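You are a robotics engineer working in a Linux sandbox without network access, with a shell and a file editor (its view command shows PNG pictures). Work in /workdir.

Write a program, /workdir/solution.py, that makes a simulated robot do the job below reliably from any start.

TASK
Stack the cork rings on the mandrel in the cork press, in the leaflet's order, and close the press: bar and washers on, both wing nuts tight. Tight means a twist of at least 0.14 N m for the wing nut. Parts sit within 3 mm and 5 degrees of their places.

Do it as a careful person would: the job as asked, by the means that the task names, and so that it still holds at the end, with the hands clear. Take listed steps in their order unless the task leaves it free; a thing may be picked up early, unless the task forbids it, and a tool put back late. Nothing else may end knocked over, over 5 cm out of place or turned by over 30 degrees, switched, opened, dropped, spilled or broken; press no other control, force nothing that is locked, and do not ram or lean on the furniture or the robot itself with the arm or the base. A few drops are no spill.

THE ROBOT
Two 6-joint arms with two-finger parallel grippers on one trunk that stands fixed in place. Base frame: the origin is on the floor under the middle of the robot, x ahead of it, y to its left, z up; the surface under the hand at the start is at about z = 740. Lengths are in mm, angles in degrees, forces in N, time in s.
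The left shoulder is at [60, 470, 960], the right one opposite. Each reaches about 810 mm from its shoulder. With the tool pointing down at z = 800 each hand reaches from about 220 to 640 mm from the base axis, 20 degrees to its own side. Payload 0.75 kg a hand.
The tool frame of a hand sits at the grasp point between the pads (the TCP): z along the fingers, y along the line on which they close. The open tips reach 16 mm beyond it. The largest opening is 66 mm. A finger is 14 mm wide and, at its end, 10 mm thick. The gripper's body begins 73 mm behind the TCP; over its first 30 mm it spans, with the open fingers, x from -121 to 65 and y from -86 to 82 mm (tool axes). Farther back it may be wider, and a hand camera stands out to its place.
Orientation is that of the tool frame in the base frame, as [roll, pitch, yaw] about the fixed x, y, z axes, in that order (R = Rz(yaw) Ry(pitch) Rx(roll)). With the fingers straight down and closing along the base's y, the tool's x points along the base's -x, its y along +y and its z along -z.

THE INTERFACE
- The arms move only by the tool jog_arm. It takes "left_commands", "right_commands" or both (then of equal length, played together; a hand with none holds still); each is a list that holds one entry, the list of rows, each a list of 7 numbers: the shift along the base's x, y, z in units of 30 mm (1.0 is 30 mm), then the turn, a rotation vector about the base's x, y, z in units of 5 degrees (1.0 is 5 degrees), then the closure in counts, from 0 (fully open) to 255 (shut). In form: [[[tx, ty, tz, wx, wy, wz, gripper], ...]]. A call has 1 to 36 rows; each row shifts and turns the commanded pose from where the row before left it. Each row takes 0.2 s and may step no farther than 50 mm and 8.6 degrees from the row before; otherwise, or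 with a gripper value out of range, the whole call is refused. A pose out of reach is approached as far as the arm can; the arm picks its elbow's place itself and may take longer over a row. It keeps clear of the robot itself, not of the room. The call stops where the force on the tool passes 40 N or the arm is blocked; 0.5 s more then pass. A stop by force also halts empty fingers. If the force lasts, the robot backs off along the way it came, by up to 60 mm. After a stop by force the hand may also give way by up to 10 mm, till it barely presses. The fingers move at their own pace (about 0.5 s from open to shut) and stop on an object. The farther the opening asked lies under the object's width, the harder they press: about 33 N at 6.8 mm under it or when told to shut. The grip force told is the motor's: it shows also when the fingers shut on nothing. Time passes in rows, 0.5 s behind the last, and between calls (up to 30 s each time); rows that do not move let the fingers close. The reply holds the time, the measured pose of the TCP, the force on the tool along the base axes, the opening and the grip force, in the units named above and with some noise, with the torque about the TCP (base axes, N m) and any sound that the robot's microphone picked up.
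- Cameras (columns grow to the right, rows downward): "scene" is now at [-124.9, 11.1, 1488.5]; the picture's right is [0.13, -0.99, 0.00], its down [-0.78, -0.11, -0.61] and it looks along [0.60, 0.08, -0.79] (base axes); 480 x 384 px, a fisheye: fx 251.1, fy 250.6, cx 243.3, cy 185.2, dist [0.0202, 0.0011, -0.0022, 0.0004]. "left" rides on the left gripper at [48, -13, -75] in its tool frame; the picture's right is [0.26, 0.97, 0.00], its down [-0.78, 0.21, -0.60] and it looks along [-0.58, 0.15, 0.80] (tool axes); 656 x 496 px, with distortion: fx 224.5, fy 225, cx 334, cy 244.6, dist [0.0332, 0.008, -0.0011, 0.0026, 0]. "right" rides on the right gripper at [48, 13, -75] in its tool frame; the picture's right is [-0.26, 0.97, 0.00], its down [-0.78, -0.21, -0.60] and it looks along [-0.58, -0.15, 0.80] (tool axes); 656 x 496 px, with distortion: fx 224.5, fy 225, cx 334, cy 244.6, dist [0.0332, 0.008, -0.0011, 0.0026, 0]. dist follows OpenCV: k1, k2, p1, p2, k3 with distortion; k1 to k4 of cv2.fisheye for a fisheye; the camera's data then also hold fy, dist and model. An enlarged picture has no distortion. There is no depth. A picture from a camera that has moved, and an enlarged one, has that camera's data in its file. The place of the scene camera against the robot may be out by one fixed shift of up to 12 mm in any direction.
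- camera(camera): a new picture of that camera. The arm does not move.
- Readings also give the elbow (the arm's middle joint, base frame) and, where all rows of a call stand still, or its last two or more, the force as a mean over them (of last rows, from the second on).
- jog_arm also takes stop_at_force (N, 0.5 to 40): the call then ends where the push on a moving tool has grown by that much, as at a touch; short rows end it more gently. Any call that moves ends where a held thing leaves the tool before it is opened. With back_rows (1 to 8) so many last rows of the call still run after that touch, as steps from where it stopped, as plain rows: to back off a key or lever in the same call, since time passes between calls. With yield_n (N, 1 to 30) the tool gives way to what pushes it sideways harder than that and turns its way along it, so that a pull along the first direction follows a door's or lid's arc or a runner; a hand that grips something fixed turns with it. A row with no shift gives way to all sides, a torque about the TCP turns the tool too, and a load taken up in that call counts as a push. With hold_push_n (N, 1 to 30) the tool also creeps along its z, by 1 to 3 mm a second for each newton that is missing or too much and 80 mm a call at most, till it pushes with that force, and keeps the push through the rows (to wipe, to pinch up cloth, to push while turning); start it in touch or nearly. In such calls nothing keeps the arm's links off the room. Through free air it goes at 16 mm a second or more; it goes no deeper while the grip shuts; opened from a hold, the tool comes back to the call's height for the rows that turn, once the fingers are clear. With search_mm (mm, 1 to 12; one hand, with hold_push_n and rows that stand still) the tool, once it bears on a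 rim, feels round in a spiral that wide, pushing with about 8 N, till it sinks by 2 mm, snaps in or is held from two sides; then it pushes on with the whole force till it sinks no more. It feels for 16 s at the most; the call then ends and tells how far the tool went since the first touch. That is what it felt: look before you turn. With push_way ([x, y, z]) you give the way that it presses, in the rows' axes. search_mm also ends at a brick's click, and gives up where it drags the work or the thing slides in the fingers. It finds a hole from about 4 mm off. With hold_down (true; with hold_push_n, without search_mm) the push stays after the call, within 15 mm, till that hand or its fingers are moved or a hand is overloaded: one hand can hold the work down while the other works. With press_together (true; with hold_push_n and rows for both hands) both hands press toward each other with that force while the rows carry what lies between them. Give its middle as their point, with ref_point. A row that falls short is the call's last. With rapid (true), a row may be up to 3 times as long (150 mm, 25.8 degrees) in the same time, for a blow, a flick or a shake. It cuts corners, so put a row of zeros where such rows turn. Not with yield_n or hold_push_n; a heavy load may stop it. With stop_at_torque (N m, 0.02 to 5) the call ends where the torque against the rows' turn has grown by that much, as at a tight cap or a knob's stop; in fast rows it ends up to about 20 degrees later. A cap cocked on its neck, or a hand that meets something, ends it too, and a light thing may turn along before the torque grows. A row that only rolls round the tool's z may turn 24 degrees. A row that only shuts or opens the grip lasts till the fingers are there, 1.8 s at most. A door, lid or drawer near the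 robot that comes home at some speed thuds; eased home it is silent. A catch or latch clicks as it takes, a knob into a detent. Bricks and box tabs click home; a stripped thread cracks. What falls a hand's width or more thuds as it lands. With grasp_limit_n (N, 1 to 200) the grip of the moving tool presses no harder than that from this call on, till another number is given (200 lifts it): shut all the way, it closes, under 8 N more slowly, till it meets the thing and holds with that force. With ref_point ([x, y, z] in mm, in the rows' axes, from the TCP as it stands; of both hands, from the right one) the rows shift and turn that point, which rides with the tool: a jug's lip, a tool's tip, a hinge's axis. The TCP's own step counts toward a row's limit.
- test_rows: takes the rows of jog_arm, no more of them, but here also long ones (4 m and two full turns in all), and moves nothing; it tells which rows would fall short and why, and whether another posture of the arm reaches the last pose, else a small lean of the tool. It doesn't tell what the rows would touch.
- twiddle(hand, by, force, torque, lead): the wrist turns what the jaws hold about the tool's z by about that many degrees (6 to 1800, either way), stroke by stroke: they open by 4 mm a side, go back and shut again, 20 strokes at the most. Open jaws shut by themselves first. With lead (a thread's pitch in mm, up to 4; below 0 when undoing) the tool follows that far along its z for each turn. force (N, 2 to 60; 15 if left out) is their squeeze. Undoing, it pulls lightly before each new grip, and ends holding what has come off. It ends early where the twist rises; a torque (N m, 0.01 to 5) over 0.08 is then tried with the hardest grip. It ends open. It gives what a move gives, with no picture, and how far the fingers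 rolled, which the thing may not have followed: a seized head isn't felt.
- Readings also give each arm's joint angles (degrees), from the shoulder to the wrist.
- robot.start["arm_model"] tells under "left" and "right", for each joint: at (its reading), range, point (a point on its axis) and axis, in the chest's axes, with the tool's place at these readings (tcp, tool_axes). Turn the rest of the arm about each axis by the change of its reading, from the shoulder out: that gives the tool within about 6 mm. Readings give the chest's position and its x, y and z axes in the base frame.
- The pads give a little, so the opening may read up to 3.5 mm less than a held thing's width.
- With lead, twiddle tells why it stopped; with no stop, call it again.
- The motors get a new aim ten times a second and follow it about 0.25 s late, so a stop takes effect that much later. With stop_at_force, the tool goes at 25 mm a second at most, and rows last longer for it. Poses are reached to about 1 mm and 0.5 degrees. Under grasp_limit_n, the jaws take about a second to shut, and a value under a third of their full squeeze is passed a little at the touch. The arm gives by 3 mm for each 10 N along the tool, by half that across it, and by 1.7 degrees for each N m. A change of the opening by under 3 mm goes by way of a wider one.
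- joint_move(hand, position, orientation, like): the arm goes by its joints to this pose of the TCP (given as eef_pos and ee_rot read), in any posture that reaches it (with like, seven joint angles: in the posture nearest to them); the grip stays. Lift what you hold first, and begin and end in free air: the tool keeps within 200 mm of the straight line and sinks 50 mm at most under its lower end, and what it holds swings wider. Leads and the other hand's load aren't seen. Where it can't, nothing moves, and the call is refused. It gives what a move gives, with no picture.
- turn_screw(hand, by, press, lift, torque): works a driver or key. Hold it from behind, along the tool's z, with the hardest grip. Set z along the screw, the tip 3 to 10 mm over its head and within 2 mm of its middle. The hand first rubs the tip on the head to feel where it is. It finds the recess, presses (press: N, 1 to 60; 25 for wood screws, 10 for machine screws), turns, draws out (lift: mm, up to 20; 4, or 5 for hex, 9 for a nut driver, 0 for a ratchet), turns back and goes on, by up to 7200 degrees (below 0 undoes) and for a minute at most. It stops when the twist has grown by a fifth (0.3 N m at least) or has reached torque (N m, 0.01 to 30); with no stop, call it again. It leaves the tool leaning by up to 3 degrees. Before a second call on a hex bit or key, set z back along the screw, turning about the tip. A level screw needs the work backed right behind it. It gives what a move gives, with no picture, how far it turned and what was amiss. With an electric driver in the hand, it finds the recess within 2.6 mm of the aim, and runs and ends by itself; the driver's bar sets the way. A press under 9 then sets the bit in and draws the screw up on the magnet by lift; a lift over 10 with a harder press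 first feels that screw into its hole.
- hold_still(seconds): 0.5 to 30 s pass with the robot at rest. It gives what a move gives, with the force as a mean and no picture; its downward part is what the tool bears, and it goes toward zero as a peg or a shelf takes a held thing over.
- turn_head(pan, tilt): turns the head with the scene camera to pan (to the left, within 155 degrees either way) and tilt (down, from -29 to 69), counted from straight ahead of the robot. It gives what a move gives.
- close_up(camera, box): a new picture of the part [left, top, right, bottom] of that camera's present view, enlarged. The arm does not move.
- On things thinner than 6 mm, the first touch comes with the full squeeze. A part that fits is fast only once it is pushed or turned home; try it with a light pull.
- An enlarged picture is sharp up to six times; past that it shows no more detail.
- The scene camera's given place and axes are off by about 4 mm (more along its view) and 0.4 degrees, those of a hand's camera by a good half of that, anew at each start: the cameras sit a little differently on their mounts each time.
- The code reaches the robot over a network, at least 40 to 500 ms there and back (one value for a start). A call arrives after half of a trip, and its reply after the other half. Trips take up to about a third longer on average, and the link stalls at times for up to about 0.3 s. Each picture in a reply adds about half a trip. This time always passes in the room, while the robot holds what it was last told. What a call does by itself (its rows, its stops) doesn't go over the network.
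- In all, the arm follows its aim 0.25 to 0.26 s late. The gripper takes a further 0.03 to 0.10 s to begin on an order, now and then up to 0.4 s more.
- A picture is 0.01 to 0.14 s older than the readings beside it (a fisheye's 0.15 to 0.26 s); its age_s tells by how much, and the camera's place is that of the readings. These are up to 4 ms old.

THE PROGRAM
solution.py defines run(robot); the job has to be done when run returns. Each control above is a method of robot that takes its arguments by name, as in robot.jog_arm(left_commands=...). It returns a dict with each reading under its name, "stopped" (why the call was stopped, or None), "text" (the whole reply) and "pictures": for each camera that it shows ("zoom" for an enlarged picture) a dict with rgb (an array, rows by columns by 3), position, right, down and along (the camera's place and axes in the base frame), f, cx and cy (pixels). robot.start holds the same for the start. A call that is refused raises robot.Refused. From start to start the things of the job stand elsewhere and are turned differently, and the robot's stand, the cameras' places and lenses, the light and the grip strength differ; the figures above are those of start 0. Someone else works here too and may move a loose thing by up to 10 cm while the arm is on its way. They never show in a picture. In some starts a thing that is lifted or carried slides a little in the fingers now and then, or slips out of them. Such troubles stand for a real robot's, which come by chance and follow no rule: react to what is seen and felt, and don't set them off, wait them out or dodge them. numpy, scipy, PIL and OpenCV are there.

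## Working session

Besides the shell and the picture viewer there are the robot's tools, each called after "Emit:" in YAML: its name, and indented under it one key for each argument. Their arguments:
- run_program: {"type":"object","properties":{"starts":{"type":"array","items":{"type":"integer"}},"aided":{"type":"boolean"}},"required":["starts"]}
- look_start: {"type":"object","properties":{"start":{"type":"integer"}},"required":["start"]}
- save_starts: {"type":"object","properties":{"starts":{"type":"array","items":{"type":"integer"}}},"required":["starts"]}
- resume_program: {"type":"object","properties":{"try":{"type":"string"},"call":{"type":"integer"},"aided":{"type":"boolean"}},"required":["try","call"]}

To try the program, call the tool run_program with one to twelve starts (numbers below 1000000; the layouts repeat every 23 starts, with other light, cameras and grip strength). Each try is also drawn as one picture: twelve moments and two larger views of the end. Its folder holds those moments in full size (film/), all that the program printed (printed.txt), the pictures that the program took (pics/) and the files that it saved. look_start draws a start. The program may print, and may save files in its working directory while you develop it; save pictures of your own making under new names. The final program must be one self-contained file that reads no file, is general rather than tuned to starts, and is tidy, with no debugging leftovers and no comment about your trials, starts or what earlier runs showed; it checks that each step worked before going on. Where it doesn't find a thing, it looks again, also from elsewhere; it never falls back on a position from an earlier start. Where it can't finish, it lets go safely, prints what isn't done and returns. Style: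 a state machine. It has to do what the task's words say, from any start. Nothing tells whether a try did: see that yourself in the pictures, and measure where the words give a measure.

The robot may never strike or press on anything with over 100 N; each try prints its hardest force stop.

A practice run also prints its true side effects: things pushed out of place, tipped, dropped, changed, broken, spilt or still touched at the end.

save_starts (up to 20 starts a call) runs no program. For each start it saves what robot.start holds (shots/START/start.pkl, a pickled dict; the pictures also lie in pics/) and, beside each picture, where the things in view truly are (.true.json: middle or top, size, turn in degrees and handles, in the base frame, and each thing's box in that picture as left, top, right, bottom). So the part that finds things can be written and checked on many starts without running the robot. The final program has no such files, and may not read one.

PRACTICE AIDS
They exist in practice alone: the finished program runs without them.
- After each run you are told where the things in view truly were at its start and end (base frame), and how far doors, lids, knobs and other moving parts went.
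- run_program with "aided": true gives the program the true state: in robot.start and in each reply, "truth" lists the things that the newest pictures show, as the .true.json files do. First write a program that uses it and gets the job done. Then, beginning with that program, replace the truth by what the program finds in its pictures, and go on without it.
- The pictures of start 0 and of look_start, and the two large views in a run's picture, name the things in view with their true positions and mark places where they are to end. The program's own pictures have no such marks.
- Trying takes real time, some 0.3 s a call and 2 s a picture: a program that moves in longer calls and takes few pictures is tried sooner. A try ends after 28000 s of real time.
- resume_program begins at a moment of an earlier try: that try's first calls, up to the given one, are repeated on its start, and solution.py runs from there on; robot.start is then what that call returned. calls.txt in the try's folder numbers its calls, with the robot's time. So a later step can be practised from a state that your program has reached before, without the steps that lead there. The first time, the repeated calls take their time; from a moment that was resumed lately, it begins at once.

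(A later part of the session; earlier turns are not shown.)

```bash
cat /tmp/h5.out; ps aux | grep -c h5.py; cd /workdir; wc -l src/*.py; ls dev; ls
```

```text
0 [473.  20.]  ma:r43 re:l49(4.0) ba:l34 wa:r20 wa:NOPART nu:r40(4.6) nu:DRAGr[  -0. -140.](9.1) nu:r40 54s
1 [427.  15.]  ma:r43 ba:r24 wa:r10 wa:r30 nu:r20 nu:r30 52s
2 [476.  24.]  ma:r43 ba:r43 wa:r20 wa:l40(3.3) nu:l20 nu:r20 46s
3 [418. -30.]  ma:r43 re:DRAGl[42. 42.](4.8) ba:r12 wa:r10 wa:r20 nu:r0 nu:r0(3.1)>R nu:l20 105s
4 [527. -35.]  ma:r43 pl:DRAGl[ 0. 50.](6.3) ba:r43 wa:r20 wa:r40(3.6) nu:r20 nu:r15*(5.9)>R nu:l30 45s
5
   153 src/a_geometry.py
   181 src/b_shapes.py
   205 src/c_view.py
   389 src/d_survey.py
   185 src/e_kinematics.py
   361 src/f_arm.py
   516 src/g_plan.py
   198 src/h_hand.py
   549 src/i_job.py
  2737 total
a1.py
a2.py
a3.py
a4.py
a5.py
a6.py
a7.py
a8.py
a9.py
b1.py
b2.py
b3.py
b4.py
b5.py
base0.py
c1.py
c2.py
c3.py
d1.py
d2.py
d3.py
e1.py
e2.py
e3.py
ed.py
fix.pkl
g1.py
g2.py
g3.py
g4.py
g5.py
g6.py
g7.py
g8.py
g9.py
h1.py
h2.py
h3.py
h4.py
h5.py
h6.py
h7.py
h8.py
hooks.py
i1.py
i2.py
k1.py
l.sh
lg.sh
lib.py
m1.py
m2.py
m3.py
m4.py
m5.py
mem.sh
mk.sh
pnp.pkl
pnp0.py
pnp1.py
q.sh
s1.py
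s2.py
s3.py
s4.py
s5.py
show.py
src_031
util.py
view0.py
x1.py
x2.py
x3.py
x4.py
x5.py
x6.py
x7.py
x8.py
z1.py
z2.py
z3.py
z4.py
__pycache__
dev
pics
runs
shots
solution.py
src
start0
```

```bash
cd /workdir; cat src/a_geometry.py src/b_shapes.py src/c_view.py
```

```text
import math
from collections import Counter
from dataclasses import dataclass, replace
from enum import Enum, auto
from functools import cache, cached_property
from itertools import product
from operator import itemgetter

import cv2
import numpy as np
from scipy.spatial import ConvexHull, KDTree
from scipy.spatial.transform import Rotation

# ---------------------------------------------------------------------------------------------
# Geometry. Lengths are in mm, angles in degrees; a pose is a 4 x 4 matrix.
# ---------------------------------------------------------------------------------------------

UP = np.array([0.0, 0.0, 1.0])


def unit(v):
    return v / (np.linalg.norm(v, axis=-1, keepdims=True) + 1e-12)


def rot(vector):
    """The rotation matrix of a rotation vector."""
    return cv2.Rodrigues(np.radians(np.asarray(vector, float)))[0]


def rotvec(matrix):
    return Rotation.from_matrix(matrix).as_rotvec(degrees=True)


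def rot_y(angle):
    c, s = math.cos(math.radians(angle)), math.sin(math.radians(angle))
    return np.array([[c, 0, s], [0, 1, 0], [-s, 0, c]])


def rot_z(angle):
    c, s = math.cos(math.radians(angle)), math.sin(math.radians(angle))
    return np.array([[c, -s, 0], [s, c, 0], [0, 0, 1]])


def swing(a, b):
    """The smallest rotation that turns direction a into direction b."""
    return rot(unit(np.cross(a, b) + [1e-9, 0, 0]) * angle_between(a, b))


def angle_between(a, b):
    return math.degrees(math.acos(max(-1, min(1, np.dot(a, b) / math.sqrt(np.dot(a, a) * np.dot(b, b))))))


def heading(v):
    return math.degrees(math.atan2(v[1], v[0]))


def wrap(angle, period=360):
    return (angle + period / 2) % period - period / 2


def frame(origin=(0, 0, 0), axes=None):
    pose = np.eye(4)
    pose[:3, 3] = origin
    if axes is not None:
        pose[:3, :3] = axes
    return pose


def inverse(pose):
    return frame(-pose[:3, 3] @ pose[:3, :3], pose[:3, :3].T)


def apply(pose, points):
    return np.asarray(points, float) @ pose[:3, :3].T + pose[:3, 3]


def shifted(pose, shift):
    return frame(pose[:3, 3] + shift, pose[:3, :3])


def nudged(pose, x):
    """The pose shifted by x[:3] and turned about its own origin by x[3:6]."""
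    return frame(pose[:3, 3] + x[:3], rot(x[3:6]) @ pose[:3, :3])


def difference(pose, base):
    """The nudge that takes base to pose."""
    return np.r_[pose[:3, 3] - base[:3, 3], rotvec(pose[:3, :3] @ base[:3, :3].T)]


def span(a, b):
    """The level distance between two points."""
    return float(np.hypot(a[0] - b[0], a[1] - b[1]))


def jacobian(function, x, steps):
    base = function(x)
    columns = [(function(x + step * e) - base) / step for e, step in zip(np.eye(len(x)), steps)]
    return base, np.stack(columns, -1)


class Solid:
    """A convex body, held as its corners, its outward face planes and the directions of its edges."""

    def __init__(self, corners, planes=None, ways=None):
        self.corners = np.asarray(corners, float)
        if planes is None:
            planes = np.unique(ConvexHull(self.corners).equations.round(6), axis=0)
            on = np.abs(self.corners @ planes[:, :3].T + planes[:, 3]) < 0.01
            a, b = np.nonzero(np.triu(on.T.astype(int) @ on > 1, 1))
            ways = unit(np.cross(planes[a, :3], planes[b, :3]))
            ways = ways[~np.triu(np.abs(ways @ ways.T) > 0.999, 1).any(0)]
        self.planes, self.ways = planes, ways
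        self.low, self.high = self.corners.min(0), self.corners.max(0)

    @cached_property
    def middle(self):
        return (self.low + self.high) / 2

    @cached_property
    def radius(self):
        return np.linalg.norm(self.corners - self.middle, axis=1).max()

    def at(self, pose):
        planes = self.planes.copy()
        planes[:, :3] = self.planes[:, :3] @ pose[:3, :3].T
        planes[:, 3] -= planes[:, :3] @ pose[:3, 3]
        return Solid(apply(pose, self.corners), planes, self.ways @ pose[:3, :3].T)

    def gap(self, other):
        """A lower bound of the distance to another solid; below zero where they overlap."""
        gap = max((b.corners @ a.planes[:, :3].T + a.planes[:, 3]).min(0).max()
                  for a, b in ((self, other), (other, self)))
        if -20 < gap < 6:
            across = np.cross(self.ways[:, None], other.ways).reshape(-1, 3)
            across = unit(across[np.abs(across).sum(1) > 0.01]).T
            a, b = self.corners @ across, other.corners @ across
            gap = max(gap, (a.min(0) - b.max(0)).max(), (b.min(0) - a.max(0)).max())
        return gap

    def holds(self, point):
        return (self.planes[:, :3] @ point + self.planes[:, 3]).max() < 0

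    def hides(self, eye, points, skin=0.25):
        """Which points lie behind or inside this solid, seen from the eye."""
        height = self.planes[:, :3] @ eye + self.planes[:, 3] + skin
        rate = (points - eye) @ self.planes[:, :3].T + 1e-12
        crossing = -height / rate
        enter = np.where(rate < 0, crossing, 0).max(1)
        leave = np.where(rate > 0, crossing, 1).min(1)
        return np.maximum(enter, 0) < np.minimum(leave, 1)


# ---------------------------------------------------------------------------------------------
# The shapes of the things: solids to keep clear of, and edges to find in pictures.
# ---------------------------------------------------------------------------------------------

def segment(a, b, step):
    """Edge samples (point, tangent) along a straight line."""
    a, b = np.asarray(a, float), np.asarray(b, float)
    count = max(1, round(np.linalg.norm(b - a) / step))
    share = (np.arange(count) + 0.5) / count
    return np.stack([a + share[:, None] * (b - a), np.tile(unit(b - a), (count, 1))], 1)


def circle(radius, centre, count):
    """Edge samples (point, tangent) round a level circle."""
    angles = 2 * np.pi * np.arange(count) / count
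    c, s = np.cos(angles), np.sin(angles)
    return np.stack([radius * np.c_[c, s, 0 * c] + centre, np.c_[-s, c, 0 * c]], 1)


class Shape:
    """Boxes, upright cylinders and holes in a thing's own frame."""

    def __init__(self, step):
        self.step, self.solids, self.rods, self.bevels = step, [], [], []
        self.lines = np.zeros((0, 2, 3))

    def draw(self, *samples):
        self.lines = np.concatenate([self.lines, *samples])
        return self

    def prism(self, lower, upper, drawn=True):
        self.solids.append(Solid(np.r_[lower, upper]))
        for i in range(len(lower) if drawn else 0):
            self.draw(*(segment(a, b, self.step) for a, b in
                        ((lower[i - 1], lower[i]), (upper[i - 1], upper[i]), (lower[i], upper[i]))))
        return self

    def box(self, xs, ys, zs, drawn=True):
        outline = [(xs[0], ys[0]), (xs[1], ys[0]), (xs[1], ys[1]), (xs[0], ys[1])]
        return self.prism(*(np.array([(x, y, z) for x, y in outline], float) for z in zs), drawn)

    def round(self, radius, centre):
        return circle(radius, centre, max(24, round(6.3 * radius / min(self.step, 2))))

    def rim(self, radius, z, x=0, y=0):
        return self.draw(self.round(radius, [x, y, z]))

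    def cylinder(self, radius, zs, x=0, y=0, bevels=(0, 0)):
        """An upright cylinder, its ends bevelled by so much; an end whose bevel is None isn't drawn."""
        foot, ends = np.array([x, y, 0.0]), []
        for z, bevel, side in zip(zs, bevels, (-1, 1)):
            ends.append(z - side * (bevel or 0))
            if bevel == 0:
                self.rim(radius, z, x, y)
            elif bevel:
                self.bevels.append((self.round(radius, foot + ends[-1] * UP), bevel, side))
        self.solids.append(Solid(np.concatenate([circle(radius, foot + z * UP, 16)[:, 0] for z in ends])))
        self.rods.append((foot, radius, ends))
        return self

    def edges(self, eye):
        """All edge samples, with the cylinders' flanks and bevels as an eye in the shape's frame sees them."""
        edges = [self.lines]
        for foot, radius, zs in self.rods:
            distance = span(eye, foot)
            if distance > 1.2 * radius and zs[1] - zs[0] > 2 * self.step:
                for side in (-1, 1):
                    turn = heading(eye - foot) + side * np.degrees(np.arccos(radius / distance))
                    point = foot + rot_z(turn)[:, 0] * radius
                    edges.append(segment(point + zs[0] * UP, point + zs[1] * UP, self.step))
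        for outer, bevel, side in self.bevels:
            outward, toward = outer[:, 1, [1, 0, 2]] * [1, -1, 0], eye - outer[:, 0]
            flank, end = (outward * toward).sum(1), side * toward[:, 2]
            inner = np.stack([outer[:, 0] + bevel * (side * UP - outward), outer[:, 1]], 1)
            edges += [outer[((flank > 0) != (flank + end > 0)) | (flank > 0) & (end > 0)],
                      inner[(flank + end > 0) != (end > 0)]]
        return np.concatenate(edges)


TABLE = 740.0
BLOCK_TOP, STUD_TOP, STUD_Y = 30.0, 186.0, 58.0   # in the press's frame, which lies on the table
ROD, HOLE_DEPTH = 3.16, 26.0                      # the mandrel's radius, and how deep it stands in the press
STAND = np.array([66.8, -70.5, 8.0])              # the mandrel's foot in the parts board's frame
HEIGHT = {"burl": 12.7, "plain": 12.7, "red": 6.35, "green": 6.35,
          "washer": 2.0, "nut": 9.0, "bar": 14.0, "mandrel": 176.0}
RINGS = ("burl", "plain", "red", "green")
FIXTURES = ("press", "ring board", "parts board", "leaflet")


def disc_shape(radius, height, bore, bevel):
    shape = Shape(1.5).cylinder(radius, (-height / 2, height / 2), bevels=(bevel, bevel))
    return shape.rim(bore, height / 2).rim(bore, -height / 2)


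def nut_shape():
    shape = disc_shape(7.49, HEIGHT["nut"], 4.98, 0.49)
    wing = [(7.08, -2.68), (14.95, 1.92), (18.71, 9.55), (16.66, 14.45), (12.5, 14.45), (7.08, 4.72)]
    crest = [(12.57, -1.07), (16.6, -1.07), (16.6, 1.07), (12.57, 1.07)]
    for side in (-1, 1):
        faces = [np.array([(side * r, y, z) for r, z in wing]) for y in (-1.72, 1.72)]
        top = np.array([(side * r, y, 14.67) for r, y in crest])
        shape.prism(*faces, drawn=False).draw(*(segment(top[k - 1], top[k], 0.9) for k in range(4)))
        shape.draw(*(segment(face[k], face[k + 1], 1.3) for face in faces for k in (0, 1, 2, 4)))
    return shape


def bar_shape():
    shape = Shape(3).box((-15, 15), (-78, 78), (-6.8, 6.8))
    for y in (-STUD_Y, 0, STUD_Y):
        shape.rim(4.65, 6.8, 0, y).rim(4.65, -6.8, 0, y)
    return shape


def press_shape():
    shape = Shape(4).box((-38, 38), (-105, 105), (0.5, 4)).box((-30, 30), (-80, 80), (4, BLOCK_TOP))
    for side in (-1, 1):
        shape.cylinder(3.9, (BLOCK_TOP, STUD_TOP), 0, side * STUD_Y, (0, 0.9))
        shape.rim(3.45, 4.7, 24, side * 93).rim(3.45, 4.7, -24, side * 93)
    return shape.rim(3.8, BLOCK_TOP)


def ring_board_shape():
    shape = Shape(4).box((-97.5, 97.5), (-120, 120), (0, 8))
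    for x in (-66, 0, 66):
        for y in (-90, -30, 30, 90):
            shape.cylinder(8.6, (8, 13.3), x, y).box((x - 2, x + 2), (y - 2, y + 2), (13, 17), drawn=False)
    return shape


def parts_board_shape():
    shape = Shape(4).box((-97.5, 97.5), (-105, 105), (0, 8)).cylinder(12.9, (8, 35), *STAND[:2])
    for y in (55, -15.2):
        shape.box((0.8, 46.8), (y - 3.9, y + 3.9), (8, 15.2))
    for y in (75, 30):
        shape.cylinder(6.6, (8, 15.1), -54.7, y).box((-57, -52.5), (y - 2, y + 2), (15, 19), drawn=False)
    return shape


def leaflet_shape():
    side = [(0, 0), (0, 8), (160, 255), (200, 255), (200, 0)]
    return Shape(10).prism(*(np.array([(x, y, z) for x, z in side], float) for y in (-215, 215)), drawn=False)


SHAPES = {**{kind: disc_shape(15.875, HEIGHT[kind], 4.45, 0.5) for kind in RINGS},
          "washer": disc_shape(11.93, HEIGHT["washer"], 4.69, 0.22), "nut": nut_shape(), "bar": bar_shape(),
          "mandrel": Shape(2.5).cylinder(ROD, (-88, 88), bevels=(1.2, 1.2)),
          "stand": Shape(2).cylinder(ROD, (-61, 88), bevels=(None, 1.2)).cylinder(13.05, (-88, -61)),
          "hole": Shape(0.5).rim(3.8, 0),
          "rod top": Shape(1.5).cylinder(ROD, (-25, 0), bevels=(None, 1.2)),
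          "stud top": Shape(1.0).cylinder(3.9, (-8, 0), bevels=(None, 0.9)),
          "press": press_shape(), "ring board": ring_board_shape(),
          "parts board": parts_board_shape(), "leaflet": leaflet_shape()}


@dataclass(frozen=True, eq=False)
class Thing:
    kind: str
    pose: np.ndarray
    score: float = 1.0

    @property
    def shape(self):
        return SHAPES[self.kind]

    @property
    def place(self):
        return self.pose[:3, 3]

    @property
    def tilt(self):
        return angle_between(self.pose[:3, 2], UP)

    @cached_property
    def solids(self):
        return [solid.at(self.pose) for solid in self.shape.solids]


def solids_of(things, but=None):
    return [solid for thing in things if thing is not but for solid in thing.solids]


# ---------------------------------------------------------------------------------------------
# Pictures, and fitting shapes to their edges.
# ---------------------------------------------------------------------------------------------

class View:
    """A picture with its camera's pose (x right, y down, z along) and lens."""

    def __init__(self, rgb, pose, focal, centre, distortion=None, fisheye=False):
        self.rgb, self.pose = rgb, pose
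        self.focal, self.centre = np.asarray(focal, float), np.asarray(centre, float)
        self.distortion, self.fisheye = distortion, fisheye
        self.blinds = []

    @classmethod
    def of(cls, picture):
        u, _, v = np.linalg.svd(np.array([picture["right"], picture["down"], picture["along"]]).T)
        return cls(np.ascontiguousarray(picture["rgb"], np.uint8), frame(picture["position"], u @ v),
                   (picture["f"], picture.get("fy", picture["f"])), (picture["cx"], picture["cy"]),
                   picture.get("dist"), picture.get("model") == "fisheye")

    @property
    def eye(self):
        return self.pose[:3, 3]

    def pixel(self, local):
        """The pixels of points given in the camera's frame."""
        xy = np.clip(local[..., :2] / np.maximum(local[..., 2:], 1e-3), -30, 30)
        if self.distortion is not None:
            k, r2 = self.distortion, (xy * xy).sum(-1, keepdims=True)
            if self.fisheye:
                r = np.sqrt(r2) + 1e-9
                t = np.arctan(r)
                xy = xy / r * t * np.polyval([k[3], k[2], k[1], k[0], 1], t * t)
            else:
                r2, a, b = np.minimum(r2, 4), xy[..., :1], xy[..., 1:]
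                xy = xy * (1 + k[0] * r2 + k[1] * r2 ** 2) + (r2 < 4) * np.concatenate(
                    [2 * k[2] * a * b + k[3] * (r2 + 2 * a * a), k[2] * (r2 + 2 * b * b) + 2 * k[3] * a * b], -1)
        return xy * self.focal + self.centre

    def project(self, points):
        return self.pixel((np.asarray(points, float) - self.eye) @ self.pose[:3, :3])

    def ray(self, pixels):
        pixels = np.asarray(pixels, float)
        local = np.concatenate([(pixels - self.centre) / self.focal, np.ones_like(pixels[..., :1])], -1)
        for _ in range(0 if self.distortion is None else 25):
            local[..., :2] += 0.7 * (pixels - self.pixel(local)) / self.focal
        return unit(local) @ self.pose[:3, :3].T

    def hit(self, pixels, z):
        """Where the rays of these pixels meet the level z."""
        ray = self.ray(pixels)
        return self.eye + ray * (z - self.eye[2]) / ray[..., 2:]

    def scale(self, point):
        """Pixels to a millimetre at that point."""
        return self.focal[0] / max((point - self.eye) @ self.pose[:3, 2], 10)

    def margin(self, pixels):
        rows, columns = self.rgb.shape[:2]
        return np.minimum(pixels, np.array([columns - 1, rows - 1]) - pixels).min(-1)

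    def shows(self, point, radius, solids):
        """Whether the picture holds the table round that point, with nothing standing in front of it."""
        around = point + circle(radius, 0 * UP, 8)[:, 0]
        return (self.margin(self.project(around)).min() > 0 and np.linalg.norm(point - self.eye) < 380
                and not any(solid.hides(self.eye, around).any() for solid in self.blinds)
                and not any(solid.hides(self.eye, point[None])[0] and not solid.holds(point) for solid in solids))

    @staticmethod
    def sample(image, pixels):
        grid = np.atleast_2d(pixels).astype(np.float32).reshape(-1, np.atleast_2d(pixels).shape[-2], 2)
        values = cv2.remap(image, grid, None, cv2.INTER_LINEAR, borderMode=cv2.BORDER_REPLICATE)
        return values.reshape(np.shape(pixels)[:-1] + image.shape[2:])

    @cached_property
    def tone(self):
        tone = cv2.LUT(self.rgb, np.log(np.arange(256, dtype=np.float32) + 25))
        return cv2.GaussianBlur(tone, (0, 0), 0.7, dst=tone)

    @cached_property
    def grain(self):
        """The edges' strength and direction, as a vector at twice their normal's angle."""
        grain = np.zeros((*self.rgb.shape[:2], 2), np.float32)
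        for top in range(0, len(grain), 128):
            start = max(top - 1, 0)
            gx, gy = (cv2.Sobel(self.tone[start:top + 129], cv2.CV_32F, k, 1 - k, scale=1 / 8)[top - start:][:128]
                      for k in (1, 0))
            xx, xy, yy = (np.einsum("ijk,ijk->ij", a, b) / 3 for a, b in ((gx, gx), (gx, gy), (gy, gy)))
            grain[top:top + 128] = np.dstack([xx - yy, 2 * xy]) / (xx + yy + 0.02 * np.sqrt(xx + yy) + 1e-9)[..., None]
        return grain

    def outline(self, shape, pose, solids=(), border=2):
        """The shape's edge samples in sight: own points, pixels and normals in the picture."""
        eye = apply(inverse(pose), self.eye)
        edges = shape.edges(eye)
        points = apply(pose, edges[:, 0])
        pixels = self.project(points)
        keep = np.flatnonzero(self.margin(pixels) > border)
        for solid in shape.solids:
            keep = keep[~solid.hides(eye, edges[keep, 0])]
        if len(keep):
            middle = points[keep].mean(0)
            toward, reach = unit(middle - self.eye), np.linalg.norm(points[keep] - middle, axis=1).max()
            for solid in (*solids, *self.blinds):
                if np.linalg.norm(np.cross(solid.middle - self.eye, toward)) < solid.radius + reach:
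                    keep = keep[~solid.hides(self.eye, points[keep])]
        tangents = unit(self.project(apply(pose, edges[keep, 0] + 0.1 * edges[keep, 1])) - pixels[keep])
        return edges[keep, 0], pixels[keep], tangents[:, ::-1] * [-1, 1]

    def nearest_edges(self, pixels, normals, width):
        """For each sample, the offset of the best edge along its normal, and that edge's worth."""
        offsets = np.arange(-np.ceil(width) - 1, np.ceil(width) + 1.01, 0.5)
        line = pixels[:, None] + offsets[None, :, None] * normals[:, None]
        along = (normals[:, ::-1] * [1, -1])[:, None]
        profile = sum(self.sample(self.tone, line + k * along) for k in (-1.5, 0, 1.5)) / 3
        slope = np.sqrt(((profile[:, 2:] - profile[:, :-2]) ** 2).mean(2))
        left, here, right = slope[:, :-2], slope[:, 1:-1], slope[:, 2:]
        offsets = offsets[2:-2]
        merit = (here >= right) * (here > left) * here / (here + 0.03) * np.exp(-0.7 * (offsets / width) ** 2)
        best = np.arange(len(pixels)), merit.argmax(1)
        bend = np.minimum(left[best] - 2 * here[best] + right[best], -1e-9)
        shift = np.clip(0.25 * (left[best] - right[best]) / bend, -0.3, 0.3)
        return offsets[best[1]] + shift, (merit[best] > 0) * here[best] ** 2 / (here[best] ** 2 + 0.012 ** 2)

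    def votes(self, pixels, normals, reach):
        """How well an outline matches the picture's edges at each shift of up to reach pixels."""
        size = 2 * reach + 1
        low = np.round(pixels.min(0)).astype(int) - reach
        high = np.round(pixels.max(0)).astype(int) + reach + 1
        patch = cv2.warpAffine(self.grain, np.float32([[1, 0, -low[0]], [0, 1, -low[1]]]),
                               tuple(map(int, high - low)), flags=cv2.INTER_NEAREST)
        even, odd = cv2.split(patch)
        total = np.zeros((size, size), np.float32)
        for (u, v), (a, b) in zip(np.round(pixels).astype(int) - low - reach, normals):
            window = np.s_[v:v + size, u:u + size]
            total += cv2.max(cv2.addWeighted(even[window], a * a - b * b, odd[window], 2 * a * b, 0), 0)
        return total / len(pixels)


def slide(view, shape, pose, reach, solids=()):
    """Search across the line of sight, by up to reach mm, for the best match: (score, pose)."""
    centre = pose[:3, 3]
    reach = int(min(reach * view.scale(centre), 250)) + 1
    _, pixels, normals = view.outline(shape, pose, solids, border=-reach / 2)
    if len(pixels) < 12:
        return 0.0, pose
    stride = len(pixels) // 150 + 1
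    votes = view.votes(pixels[::stride], normals[::stride], reach)
    _, score, _, peak = cv2.minMaxLoc(cv2.GaussianBlur(votes, (0, 0), 0.8))
    ray = view.ray(view.project(centre) + peak - reach)
    return score, frame(view.eye + ray * np.linalg.norm(centre - view.eye), pose[:3, :3])


def distinctness(pixels, normals, spacing):
    """For each edge sample, one over the number of samples that fall on the same bit of edge."""
    a, b = KDTree(pixels).query_pairs(max(0.4 * spacing, 1.5), output_type="ndarray").T
    same = np.abs(((pixels[a] - pixels[b]) * normals[a]).sum(1)) < 2
    return 1 / (1 + np.bincount(np.r_[a[same], b[same]], minlength=len(pixels)))


@dataclass
class Fit:
    x: np.ndarray            # the parameters found
    score: float             # the share of the edge samples that lie on an edge
    count: int               # the number of samples in sight
    evidence: float          # grows with the length of distinct edges explained
    information: np.ndarray  # the inverse covariance that the picture alone gives


def snap(items, place, sigma, widths=(5, 3, 2, 1.5), solids=()):
    """Fit parameters x, of prior spread sigma, so that each (view, shape) at place(x) meets its edges."""
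    sigma = np.maximum(np.asarray(sigma, float), 1e-4)
    x = np.zeros(len(sigma))
    for width in widths:
        seen = [view.outline(shape, pose, solids) for (view, shape), pose in zip(items, place(x))]
        live = [k for k, (points, _, _) in enumerate(seen) if len(points)]
        if sum(len(seen[k][0]) for k in live) < 10:
            return Fit(x, 0.0, 0, 0.0, np.zeros((len(x), len(x))))
        offset, worth = map(np.concatenate, zip(*(items[k][0].nearest_edges(*seen[k][1:], width) for k in live)))

        def travel(y):
            poses = place(y)
            return np.concatenate([((items[k][0].project(apply(poses[k], seen[k][0])) - seen[k][1])
                                    * seen[k][2]).sum(1) for k in live])

        slope = jacobian(travel, x, np.full(len(x), 0.01))[1]
        start, miss = x, offset
        for strictness in (0.7, 0.5, 0.4, 0.3, 0.3):
            weight = worth / (1 + (miss / (width * strictness)) ** 2) ** 2 / 0.5 ** 2
            information = slope.T @ (slope * weight[:, None])
            x = x + np.linalg.solve(information + np.diag(sigma ** -2), slope.T @ (weight * miss) - x / sigma ** 2)
            miss = offset - slope @ (x - start)
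    met = worth * np.exp(-(miss / 0.8) ** 2)
    share = np.concatenate([distinctness(*seen[k][1:], items[k][1].step * items[k][0].scale(place(x)[k][:3, 3]))
                            for k in live])
    return Fit(x, met @ share / share.sum(), len(miss), (met - 0.25) @ share, information)


def fit_pose(views, shape, pose, sigma, widths=(5, 3, 2, 1.5), solids=()):
    """Refine one thing's pose in these views: (fit, pose)."""
    fit = snap([(view, shape) for view in views], lambda x: [nudged(pose, x)] * len(views), sigma, widths, solids)
    return fit, nudged(pose, fit.x)
```

```bash
cd /workdir; cat src/d_survey.py
```

```text
# ---------------------------------------------------------------------------------------------
# Finding the things in a plan of the table, pieced together from the scene camera's close-ups.
# ---------------------------------------------------------------------------------------------

PLAN_X, PLAN_Y, PLAN_PIXEL = (215, 890), (-735, 825), 0.625
COARSE = 3   # plan pixels to a pixel of the colour maps

# The logarithms of red, green and blue over those of the bare table.
TINT = {"burl": (-0.54, -0.89, -1.12), "red": (0.16, -0.86, -0.94), "plain": (0.28, 0.09, -0.27),
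        "green": (-0.92, -0.24, -0.74), "board": (0.09, -0.29, -0.77)}
# The boards' sizes, and the turns in which they look alike in outline.
BOARDS = {"ring board": ((198, 240), (0, 90)), "parts board": ((198, 210), (0, 90, 180, 270))}
BOOST = {"nut": 1.25}   # a nut's many faint edges keep its score low


def lacking(kinds, things):
    return list((Counter(kinds) - Counter(thing.kind for thing in things)).elements())


def make_plan(tiles):
    """One view straight down from the tiles' common eye."""
    eye = tiles[0].eye
    size = [round((high - low) / PLAN_PIXEL) for low, high in (PLAN_X, PLAN_Y)]
    plan = View(None, frame(eye, [[0, -1, 0], [-1, 0, 0], [0, 0, -1]]), [(eye[2] - TABLE) / PLAN_PIXEL] * 2,
                [(PLAN_Y[1] - eye[1]) / PLAN_PIXEL, (PLAN_X[1] - eye[0]) / PLAN_PIXEL])
    plan.rgb = np.zeros((*size, 3), np.uint8)

    def lens(view):
        return np.array([[view.focal[0], 0, view.centre[0]], [0, view.focal[1], view.centre[1]], [0, 0, 1]])

    for top in range(0, size[0], 200):
        strip = plan.rgb[top:top + 200]
        total = np.zeros((*strip.shape[:2], 4), np.float32)
        for tile in tiles:
            inside = np.pad(np.ones(np.subtract(tile.rgb.shape[:2], 4), np.uint8), 2)
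            for solid in tile.blinds:
                cv2.fillConvexPoly(inside, cv2.convexHull(np.int32(tile.project(solid.corners))), 0)
            weight = cv2.distanceTransform(inside, cv2.DIST_L1, 3)[..., None] ** 3
            mapping = lens(plan) @ plan.pose[:3, :3].T @ tile.pose[:3, :3] @ np.linalg.inv(lens(tile))
            mapping[1] -= top * mapping[2]
            total += cv2.warpPerspective(np.dstack([tile.rgb * weight, weight]), mapping, strip.shape[1::-1])
        strip[:] = total[..., :3] / (total[..., 3:] + 1e-6) + 0.5
    return plan


def blur(image, sigma):
    return cv2.GaussianBlur(image.astype(np.float32), (0, 0), sigma)


def peaks(response, count, radius, least):
    """The highest separate peaks of a map, as (column, row)."""
    response, found = response.copy(), []
    while len(found) < count and response.max() > least:
        found.append(cv2.minMaxLoc(response)[3])
        cv2.circle(response, found[-1], int(radius), -9, -1)
    return found


def attitudes(kind):
    """The ways in which a loose part may lie, in lots from the likeliest to the rarest."""
    def leaning(tilts, ways):
        return [rot(tilt * rot_z(way)[:, 0]) for tilt in tilts for way in ways]

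    if kind == "nut":
        upright = [rot_z(yaw) for yaw in range(0, 180, 15)]
        return (upright, [rot_z(yaw) @ rot([112, 0, 0]) for yaw in range(0, 360, 15)],
                [lean @ turn for lean in leaning([24], range(0, 360, 60)) for turn in upright[::2]])
    if kind == "washer":
        return [np.eye(3)], leaning([15, 28, 40], range(0, 360, 40))
    return [np.eye(3)], leaning([14, 28], range(0, 360, 45)), leaning([45], range(0, 360, 40)) + leaning([90], range(0, 180, 20))


def best_match(view, kind, guesses, reach, sigma, solids, keep=3):
    """The thing that fits the view best, from the most promising of the guessed poses: (evidence, thing)."""
    shape, found = SHAPES[kind], []
    widths = (8, 5, 3, 2, 1.5) if view.scale(guesses[0][:3, 3]) * shape.step > 4 else (4, 3, 2, 1.5)
    slid = sorted((slide(view, shape, pose, reach, solids) for pose in guesses), key=lambda s: -s[0])
    for _, pose in slid[:keep]:
        fit, pose = fit_pose([view], shape, pose, sigma, widths, solids)
        trust = 0.4 + 1.2 * fit.count / max(len(view.outline(shape, pose, border=-1e4)[0]), 1)
        if kind == "washer":
            trust = min(trust, 0.3 + 2 * abs(unit(pose[:3, 3] - view.eye) @ pose[:3, 2]))
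        found.append((fit.evidence, Thing(kind, pose, fit.score * min(1, trust))))
    return max(found, key=lambda f: f[0])


def recognise(view, kind, centre, reach, solids, depth=3):
    """Fit a small part near that centre, trying the rarer attitudes only if it fits badly."""
    evidence, best = -np.inf, None
    for rank, lot in enumerate(attitudes(kind)):
        lean = 8 if rank else 2
        match = best_match(view, kind, [frame(centre + 3 * bool(rank) * UP, axes) for axes in lot], reach,
                           [depth + 1, depth + 1, depth, lean, lean, 8], solids)
        if match[0] > evidence + 0.05 * abs(match[0]):
            evidence, best = match
        if best.score > (0.55 if kind == "nut" else 0.7):
            break
    return upright(best)


def upright(thing):
    """The same thing with its axis pointing up, if it is alike from both ends."""
    if thing.kind == "nut" or thing.pose[2, 2] >= 0:
        return thing
    return Thing(thing.kind, thing.pose @ frame(axes=rot_y(180)), thing.score)


def rested(thing, eye, solids, farther=12, nearer=30):
    """The thing moved along the line of sight, by so much at most, till it just lies on what is under it."""
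    ray = unit(thing.place - eye)
    under = [s for s in solids if s.high[2] < max(TABLE + 25, thing.place[2] + 4)
             and span(s.middle, thing.place) < s.radius + 90]
    for along in np.arange(farther, -nearer, -0.5):
        moved = Thing(thing.kind, shifted(thing.pose, along * ray), thing.score)
        if all(own.low[2] > TABLE and all(own.gap(s) > -0.8 for s in under) for own in moved.solids):
            return moved
    return thing


class Survey:
    """What a plan of the table shows."""

    def __init__(self, plan, outline=None, known=()):
        """With the table's outline and some known things, a plan of a small part of it will do."""
        self.plan, self.doubts, self.least = plan, [], 0.55 * bool(known)
        self.colour = np.log(self.shrunk(plan.rgb) + np.float32(4))
        self.busy = self.shrunk(np.einsum("ijk,ijk->ij", plan.grain, plan.grain))
        if outline is None:
            self.ground, corners = self.bare_table()
            outline = self.point(corners, TABLE)
        self.outline = outline
        self.table = cv2.fillConvexPoly(np.zeros(self.busy.shape, np.uint8), np.int32(self.cells(outline).round()), 1)
        if known:
            self.table &= cv2.erode(np.uint8(self.shrunk(plan.rgb).any(2)), np.ones((5, 5)))
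            bare = self.colour[self.table & ~self.covered(solids_of(known), 3) > 0]
            self.ground = np.median(bare, 0) if len(bare) else np.zeros(3)
        self.bright = (self.colour - self.ground)[..., 1] > 0.13

    @staticmethod
    def shrunk(image):
        return cv2.resize(image, None, fx=1 / COARSE, fy=1 / COARSE, interpolation=cv2.INTER_AREA)

    def point(self, cell, z):
        return self.plan.hit((np.asarray(cell) + 0.5) * COARSE - 0.5, z)

    def cells(self, points):
        return (self.plan.project(points) + 0.5) / COARSE - 0.5

    def bare_table(self):
        """The colour that the bare table would have at each cell, and the cells at its corners."""
        rows, columns = self.colour.shape[:2]
        v, u = np.float32(np.mgrid[-1:1:rows * 1j, -1:1:columns * 1j])
        terms = np.stack([u ** i * v ** j for i in range(5) for j in range(3) if i + j < 5], -1)
        middle = self.colour[rows // 2:3 * rows // 4, columns // 5:4 * columns // 5].reshape(-1, 3)
        warmth = middle[:, 0] - middle[:, 2]
        self.ground = mean = np.median(middle[warmth < np.quantile(warmth, 0.4)], 0)
        plain = blur(self.busy, 6) < np.quantile(blur(self.busy, 6)[self.colour[..., 1] > mean[1] - 1], 0.6)
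        for hue, brightness in ((0.06, 0.15), (0.05, 0.12), (0.05, 0.1), (0.04, 0.1), (0.04, 0.1)):
            bare = plain & (self.likeness((0, 0, 0), hue, brightness) > 0.3)
            known = terms[bare][::5]
            self.ground = mean + terms @ np.linalg.solve(known.T @ known + 5 * np.eye(terms.shape[-1], dtype="f"),
                                                         known.T @ (self.colour[bare][::5] - mean))
        bare = cv2.morphologyEx(np.uint8(self.likeness((0, 0, 0), 0.07, 0.25) > 0.3), cv2.MORPH_OPEN, np.ones((7, 7)))
        return self.ground, self.largest_hull(bare)

    @staticmethod
    def largest_hull(mask):
        contours = cv2.findContours(mask, cv2.RETR_EXTERNAL, cv2.CHAIN_APPROX_SIMPLE)[0]
        return cv2.convexHull(max(contours, key=cv2.contourArea))[:, 0] if contours else np.zeros((1, 2), np.int32)

    def likeness(self, tint, hue=0.1, brightness=0.25):
        miss = self.colour - np.minimum(self.ground + np.float32(tint), np.log(np.float32(255)))
        level = miss.mean(2)
        return np.exp(-0.5 * (((miss - level[..., None]) ** 2).sum(2) / hue ** 2 + (level / brightness) ** 2))

    def covered(self, solids, grow=1):
        mask = np.zeros(self.table.shape, np.uint8)
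        for solid in solids:
            cv2.fillConvexPoly(mask, cv2.convexHull(np.int32(np.round(self.cells(solid.corners)))), 1)
        return cv2.dilate(mask, np.ones((2 * grow + 1,) * 2)) > 0

    def patches(self, mask, size, z, count):
        """The poses of the rectangles of that size which the mask fills best."""
        mask = cv2.resize(mask.astype(np.float32), None, fx=0.5, fy=0.5, interpolation=cv2.INTER_AREA)
        cell = 2 * COARSE * PLAN_PIXEL
        half = int(np.hypot(*size) / 2 / cell) + 6
        grid = -cell * np.moveaxis(np.mgrid[-half:half + 1, -half:half + 1], 0, -1)
        best, turn = np.zeros_like(mask), np.zeros_like(mask)
        for yaw in range(-90, 90, 3):
            outside = (np.abs(grid @ rot_z(yaw)[:2, :2]) - np.divide(size, 2)).max(-1)
            core, rim = outside < 0, (outside > 3) & (outside < 15)
            kernel = np.float32(core / core.sum() - 0.7 * rim / rim.sum())
            response = cv2.filter2D(mask, -1, kernel, borderType=cv2.BORDER_CONSTANT)
            turn[response > best], best = yaw, np.maximum(best, response)
        return [frame(self.point((2 * u + 0.5, 2 * v + 0.5), z), rot_z(turn[v, u]))
                for u, v in peaks(best, count, 12, 0.1)]

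    def farther(self, pose, distance):
        return shifted(pose, distance * unit(pose[:3, 3] - self.plan.eye))

    def fixture(self, kind, mask, size, top, turns):
        guesses = [patch @ frame(-top * UP, rot_z(turn))
                   for patch in self.patches(mask, size, TABLE + top, 2) for turn in turns]
        thing = Thing(kind, np.eye(4), 0.0)
        for keep in (4, 3)[:len(guesses)]:
            thing = best_match(self.plan, kind, guesses, 15, [8, 8, 6, 0.5, 0.5, 3], (), keep)[1]
            guesses = [self.farther(thing.pose, distance) for distance in (-14, -7, 0, 7, 14)]
        return thing

    def board(self, kind, free):
        size, turns = BOARDS[kind]
        return self.fixture(kind, (self.likeness(TINT["board"], 0.13, 0.25) > 0.25) & free, size, 8, turns)

    def revisit(self, fixture, solids):
        """A known fixture where it now stands: a board may have been moved."""
        if fixture.kind not in BOARDS:
            return fixture
        if fit_pose([self.plan], fixture.shape, fixture.pose, [1, 1, 0, 0, 0, 0.3], (3, 2, 1.5), solids)[0].score > 0.45:
            return fixture
        found = self.board(fixture.kind, self.table)
        foot = self.plan.hit(self.plan.project(found.place), TABLE)
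        return Thing(found.kind, frame(foot, rot_z(heading(found.pose[:3, 0])))) if found.score > 0.5 else fixture

    def leaflet(self):
        """The leaflet, from the foot of the one large bright sheet."""
        sheet = cv2.morphologyEx(self.bright & self.table, cv2.MORPH_CLOSE, np.ones((3, 3)))
        for contour in cv2.findContours(sheet, cv2.RETR_EXTERNAL, cv2.CHAIN_APPROX_SIMPLE)[0]:
            cv2.drawContours(sheet, [contour], 0, 1, -1)
        sheet = cv2.morphologyEx(sheet, cv2.MORPH_OPEN, np.ones((25, 25)))
        corners = self.point(cv2.approxPolyDP(self.largest_hull(sheet), 4, True)[:, 0], TABLE)
        sides = [(a, b) for a, b in zip(corners, np.roll(corners, 1, 0)) if abs(a[1] - b[1]) > 200]
        if not sides:
            return []
        a, b = min(sides, key=lambda side: side[0][0] + side[1][0])
        return [Thing("leaflet", frame((a + b) / 2, rot_z(wrap(heading(b - a) - 90, 180))))]

    def fixtures(self):
        """The press, the boards and the leaflet. Their known sizes also set the camera's height and tilt."""
        leaflet = self.leaflet()
        free = self.table & ~self.covered(solids_of(leaflet), 3)
        things = [self.fixture("press", self.bright & free, (64, 160), BLOCK_TOP - 2, (0,)),
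                  *(self.board(kind, free) for kind in BOARDS)]
        things = [thing for thing in things if thing.score > 0.3]
        eye = self.plan.eye.copy()

        def camera(x):
            return nudged(self.plan.pose, np.r_[0, 0, x[:3], 0])

        def level(thing, x):
            foot = eye + (thing.place - eye) * (TABLE - eye[2]) / (thing.place[2] - eye[2])
            return frame(foot + [*x[:2], 0], rot_z(heading(thing.pose[:3, 0]) + x[2]))

        def place(x):
            back = self.plan.pose @ inverse(camera(x))
            return [back @ level(thing, x[3 * k + 3:]) for k, thing in enumerate(things)]

        if things:
            x = snap([(self.plan, thing.shape) for thing in things], place,
                     [10, 0.5, 0.5] + [15, 15, 1] * len(things), (4, 3, 2, 1.5, 1.5)).x
            things = [Thing(thing.kind, level(thing, x[3 * k + 3:]), thing.score) for k, thing in enumerate(things)]
            self.plan.pose = camera(x)
        return things + self.leaflet()

    def floor(self, cell, known):
        """The height of the table, or of a board, at that cell."""
        point = self.point(cell, TABLE + 6)
        return TABLE + 8 * any(thing.kind.endswith("board") and thing.solids[0].holds(point) for thing in known)

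    def in_front(self, known):
        """The solids that may hide a part or pass for one: all but the boards and their low pegs."""
        return [s for thing in known for s in thing.solids if not thing.kind.endswith("board") or s.high[2] > TABLE + 25]

    def bar(self, known):
        tall = self.in_front(known)
        wood = self.bright & self.table & ~self.covered(tall, 2)
        finds = []
        for patch in self.patches(wood, (32, 156), TABLE + 16, 2):
            for lean, tilts in ((1, [(0, 0)]), (6, [(p, r) for p in (-7, 0, 7) for r in (-20, 0, 20, 90)])):
                guesses = [self.farther(patch @ frame([0, 0, -5], rot([*tilt, yaw])), distance)
                           for tilt in tilts for yaw in (-2, 0, 2) for distance in (-5, 5)]
                evidence, bar = best_match(self.plan, "bar", guesses, 12, [5, 5, 4, lean, lean, 4], tall, 2 + lean)
                finds.append((evidence * (1.05 if lean == 1 else 1), bar))
        if not finds:
            return []
        bar = max(finds, key=lambda f: f[0])[1]
        return [rested(upright(bar), self.plan.eye, solids_of(known))] if bar.score > 0.35 else []

    def rings(self, known, wanted):
        tall = self.in_front(known)
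        free = self.table & ~self.covered(tall)
        likeness = {kind: self.likeness(TINT[kind], 0.13 if kind in ("red", "green") else 0.09, 0.3) for kind in RINGS}
        likeness["plain"] *= likeness["plain"] > self.likeness(TINT["board"], 0.09, 0.3)
        found = []
        for kind in (kind for kind in RINGS if wanted.count(kind)):
            blob = blur(likeness[kind] * free, 4) - blur(likeness[kind] * free, 12)
            for cell in peaks(blob, wanted.count(kind) + 4, 9, max(0.03, 0.2 * blob.max())):
                centre = self.point(cell, self.floor(cell, known) + HEIGHT[kind] * 0.8) - 0.3 * HEIGHT[kind] * UP
                if len(self.choose(found, (), [kind] * wanted.count(kind), 0.6)) == wanted.count(kind):
                    break
                ring = recognise(self.plan, kind, centre, 10, tall)
                face = self.cells(apply(ring.pose, circle(10, HEIGHT[kind] / 2 * UP, 24)[:, 0]))
                share = np.quantile(View.sample(likeness[kind], face), 0.75)
                found.append(Thing(kind, ring.pose, ring.score * min(1, 0.4 + 2 * share)))
        return self.choose(found, known, wanted, 0.38)

    def unexplained(self, known):
        """The strength of the edges on the table that the known things don't account for."""
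        explained = np.uint8(self.covered(self.in_front(known), 2) | (cv2.erode(self.table, np.ones((7, 7))) == 0))
        for board in (thing for thing in known if thing.kind.endswith("board")):
            for cell in self.cells(apply(board.pose, self.plan.outline(board.shape, board.pose)[0])):
                cv2.circle(explained, tuple(map(int, np.round(cell))), 2, 1, -1)
        return self.busy * (explained == 0)

    def fittings(self, known, wanted):
        """Washers and nuts: sought wherever there are round edges, or any that aren't explained."""
        x, y = np.meshgrid(*[np.arange(-23, 24) * PLAN_PIXEL] * 2)
        rims = sum(np.exp(-((np.hypot(x, y) - radius) / 0.7) ** 2) for radius in (4.6, 11.8))
        kernels = [np.float32(wave(2 * np.arctan2(y, x)) * rims / rims.sum()) for wave in (np.cos, np.sin)]
        rounds = sum(cv2.filter2D(self.plan.grain[..., k], -1, kernel) for k, kernel in enumerate(kernels))
        rounds = self.shrunk(cv2.dilate(rounds, np.ones((3, 3)))) * self.table
        rounds[self.covered(solids_of(t for t in known if t.kind not in FIXTURES[:3]))] = 0
        found = []
        for cell in peaks(rounds, 6, 9, 0.08) + peaks(blur(self.unexplained(known), 4), 12, 9, 0.012):
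            if any(thing.score > 0.6 and span(self.point(cell, thing.place[2]), thing.place) < 18 for thing in found):
                continue
            sure = [thing.kind for thing in self.choose(found, (), wanted, 0.7)]
            for kind in (kind for kind in ("washer", "nut") if sure.count(kind) < wanted.count(kind)):
                centre = self.point(cell, self.floor(cell, known) + HEIGHT[kind] * 0.8) - 0.3 * HEIGHT[kind] * UP
                thing = recognise(self.plan, kind, centre, 12, self.in_front(known))
                found.append(Thing(kind, thing.pose, thing.score * BOOST.get(kind, 1)))
                if found[-1].score > 0.7:
                    break
        self.doubts += [thing.place for thing in sorted(found, key=lambda t: -t.score) if 0.3 < thing.score <= 0.5]
        return self.choose(found, known, wanted, 0.5)

    def choose(self, found, known, wanted, least):
        """The best of the finds that don't overlap, and of each kind no more than are wanted."""
        chosen, taken = [], [solid for solid in self.in_front(known) if solid.high[2] > TABLE + 5]
        for thing in sorted(found, key=lambda t: -t.score):
            room = sum(t.kind == thing.kind for t in chosen) < wanted.count(thing.kind)
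            free = all(own.gap(solid) > -3.5 for solid in taken for own in thing.solids)
            if room and free and thing.score > max(least, self.least) and all(span(thing.place, t.place) > 18 for t in chosen):
                chosen.append(thing)
        return [rested(thing, self.plan.eye, solids_of(known)) for thing in chosen]

    def mandrel(self, known):
        for board in (thing for thing in known if thing.kind == "parts board"):
            pose = frame(apply(board.pose, STAND + HEIGHT["mandrel"] / 2 * UP))
            fit, pose = fit_pose([self.plan], SHAPES["mandrel"], pose, [0.7, 0.7, 0.3, 0.7, 0.7, 0], solids=board.solids)
            if fit.score > 0.25:
                return [Thing("mandrel", pose, fit.score)]
        return []

    def fallen_mandrel(self, known):
        guesses = [patch @ frame(axes=rot([90, 0, 0])) @ frame(axes=rot_y(yaw))
                   for patch in self.patches(self.unexplained(known) > 0.05, (9, 176), TABLE + ROD, 4) for yaw in (-1.5, 1.5)]
        if not guesses:
            return []
        rod = best_match(self.plan, "mandrel", guesses, 12, [5, 5, 3, 3, 3, 3], self.in_front(known))[1]
        return [rested(rod, self.plan.eye, solids_of(known))] if rod.score > 0.45 else []

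    def strays(self, known, wanted):
        """Small parts that have fallen on the press's block, or on the bar in the press."""
        solids, found = solids_of(known), []
        ledges = [thing.pose @ frame([x, y, BLOCK_TOP]) for thing in known if thing.kind == "press"
                  for x in (-20, 0, 20) for y in range(-70, 71, 20)]
        ledges += [thing.pose @ frame([0, y, HEIGHT["bar"] / 2]) for thing in known
                   if thing.kind == "bar" and thing.place[2] > TABLE + 100 for y in range(-70, 71, 20)]
        for ledge, kind in product(ledges, sorted(set(wanted) - {"mandrel", "bar"})):
            centre = apply(ledge, HEIGHT[kind] / 2 * UP)
            pixel = self.plan.project(centre)
            if (self.plan.margin(pixel) > 0 and View.sample(self.plan.rgb, pixel).any()
                    and not any(solid.hides(self.plan.eye, centre[None])[0] for solid in solids)):
                thing = recognise(self.plan, kind, centre, 12, solids)
                if abs(min(solid.low[2] for solid in thing.solids) - ledge[2, 3]) < 7:
                    found.append(Thing(kind, thing.pose, thing.score * BOOST.get(kind, 1)))
        return self.choose(found, known, wanted, 0.6)

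    def parts(self, known, wanted, dropped=False):
        """The loose parts of the wanted kinds, one entry of wanted for each; dropped ones may lie on the press."""
        found = self.mandrel(known) if "mandrel" in wanted else []
        found += self.bar(known + found) if "bar" in wanted else []
        found += self.rings(known + found, wanted)
        if "mandrel" in wanted and all(thing.kind != "mandrel" for thing in found):
            found += self.fallen_mandrel(known + found)
        found += self.fittings(known + found, wanted)
        return found + self.strays(known + found, lacking(wanted, found)) if dropped else found
```

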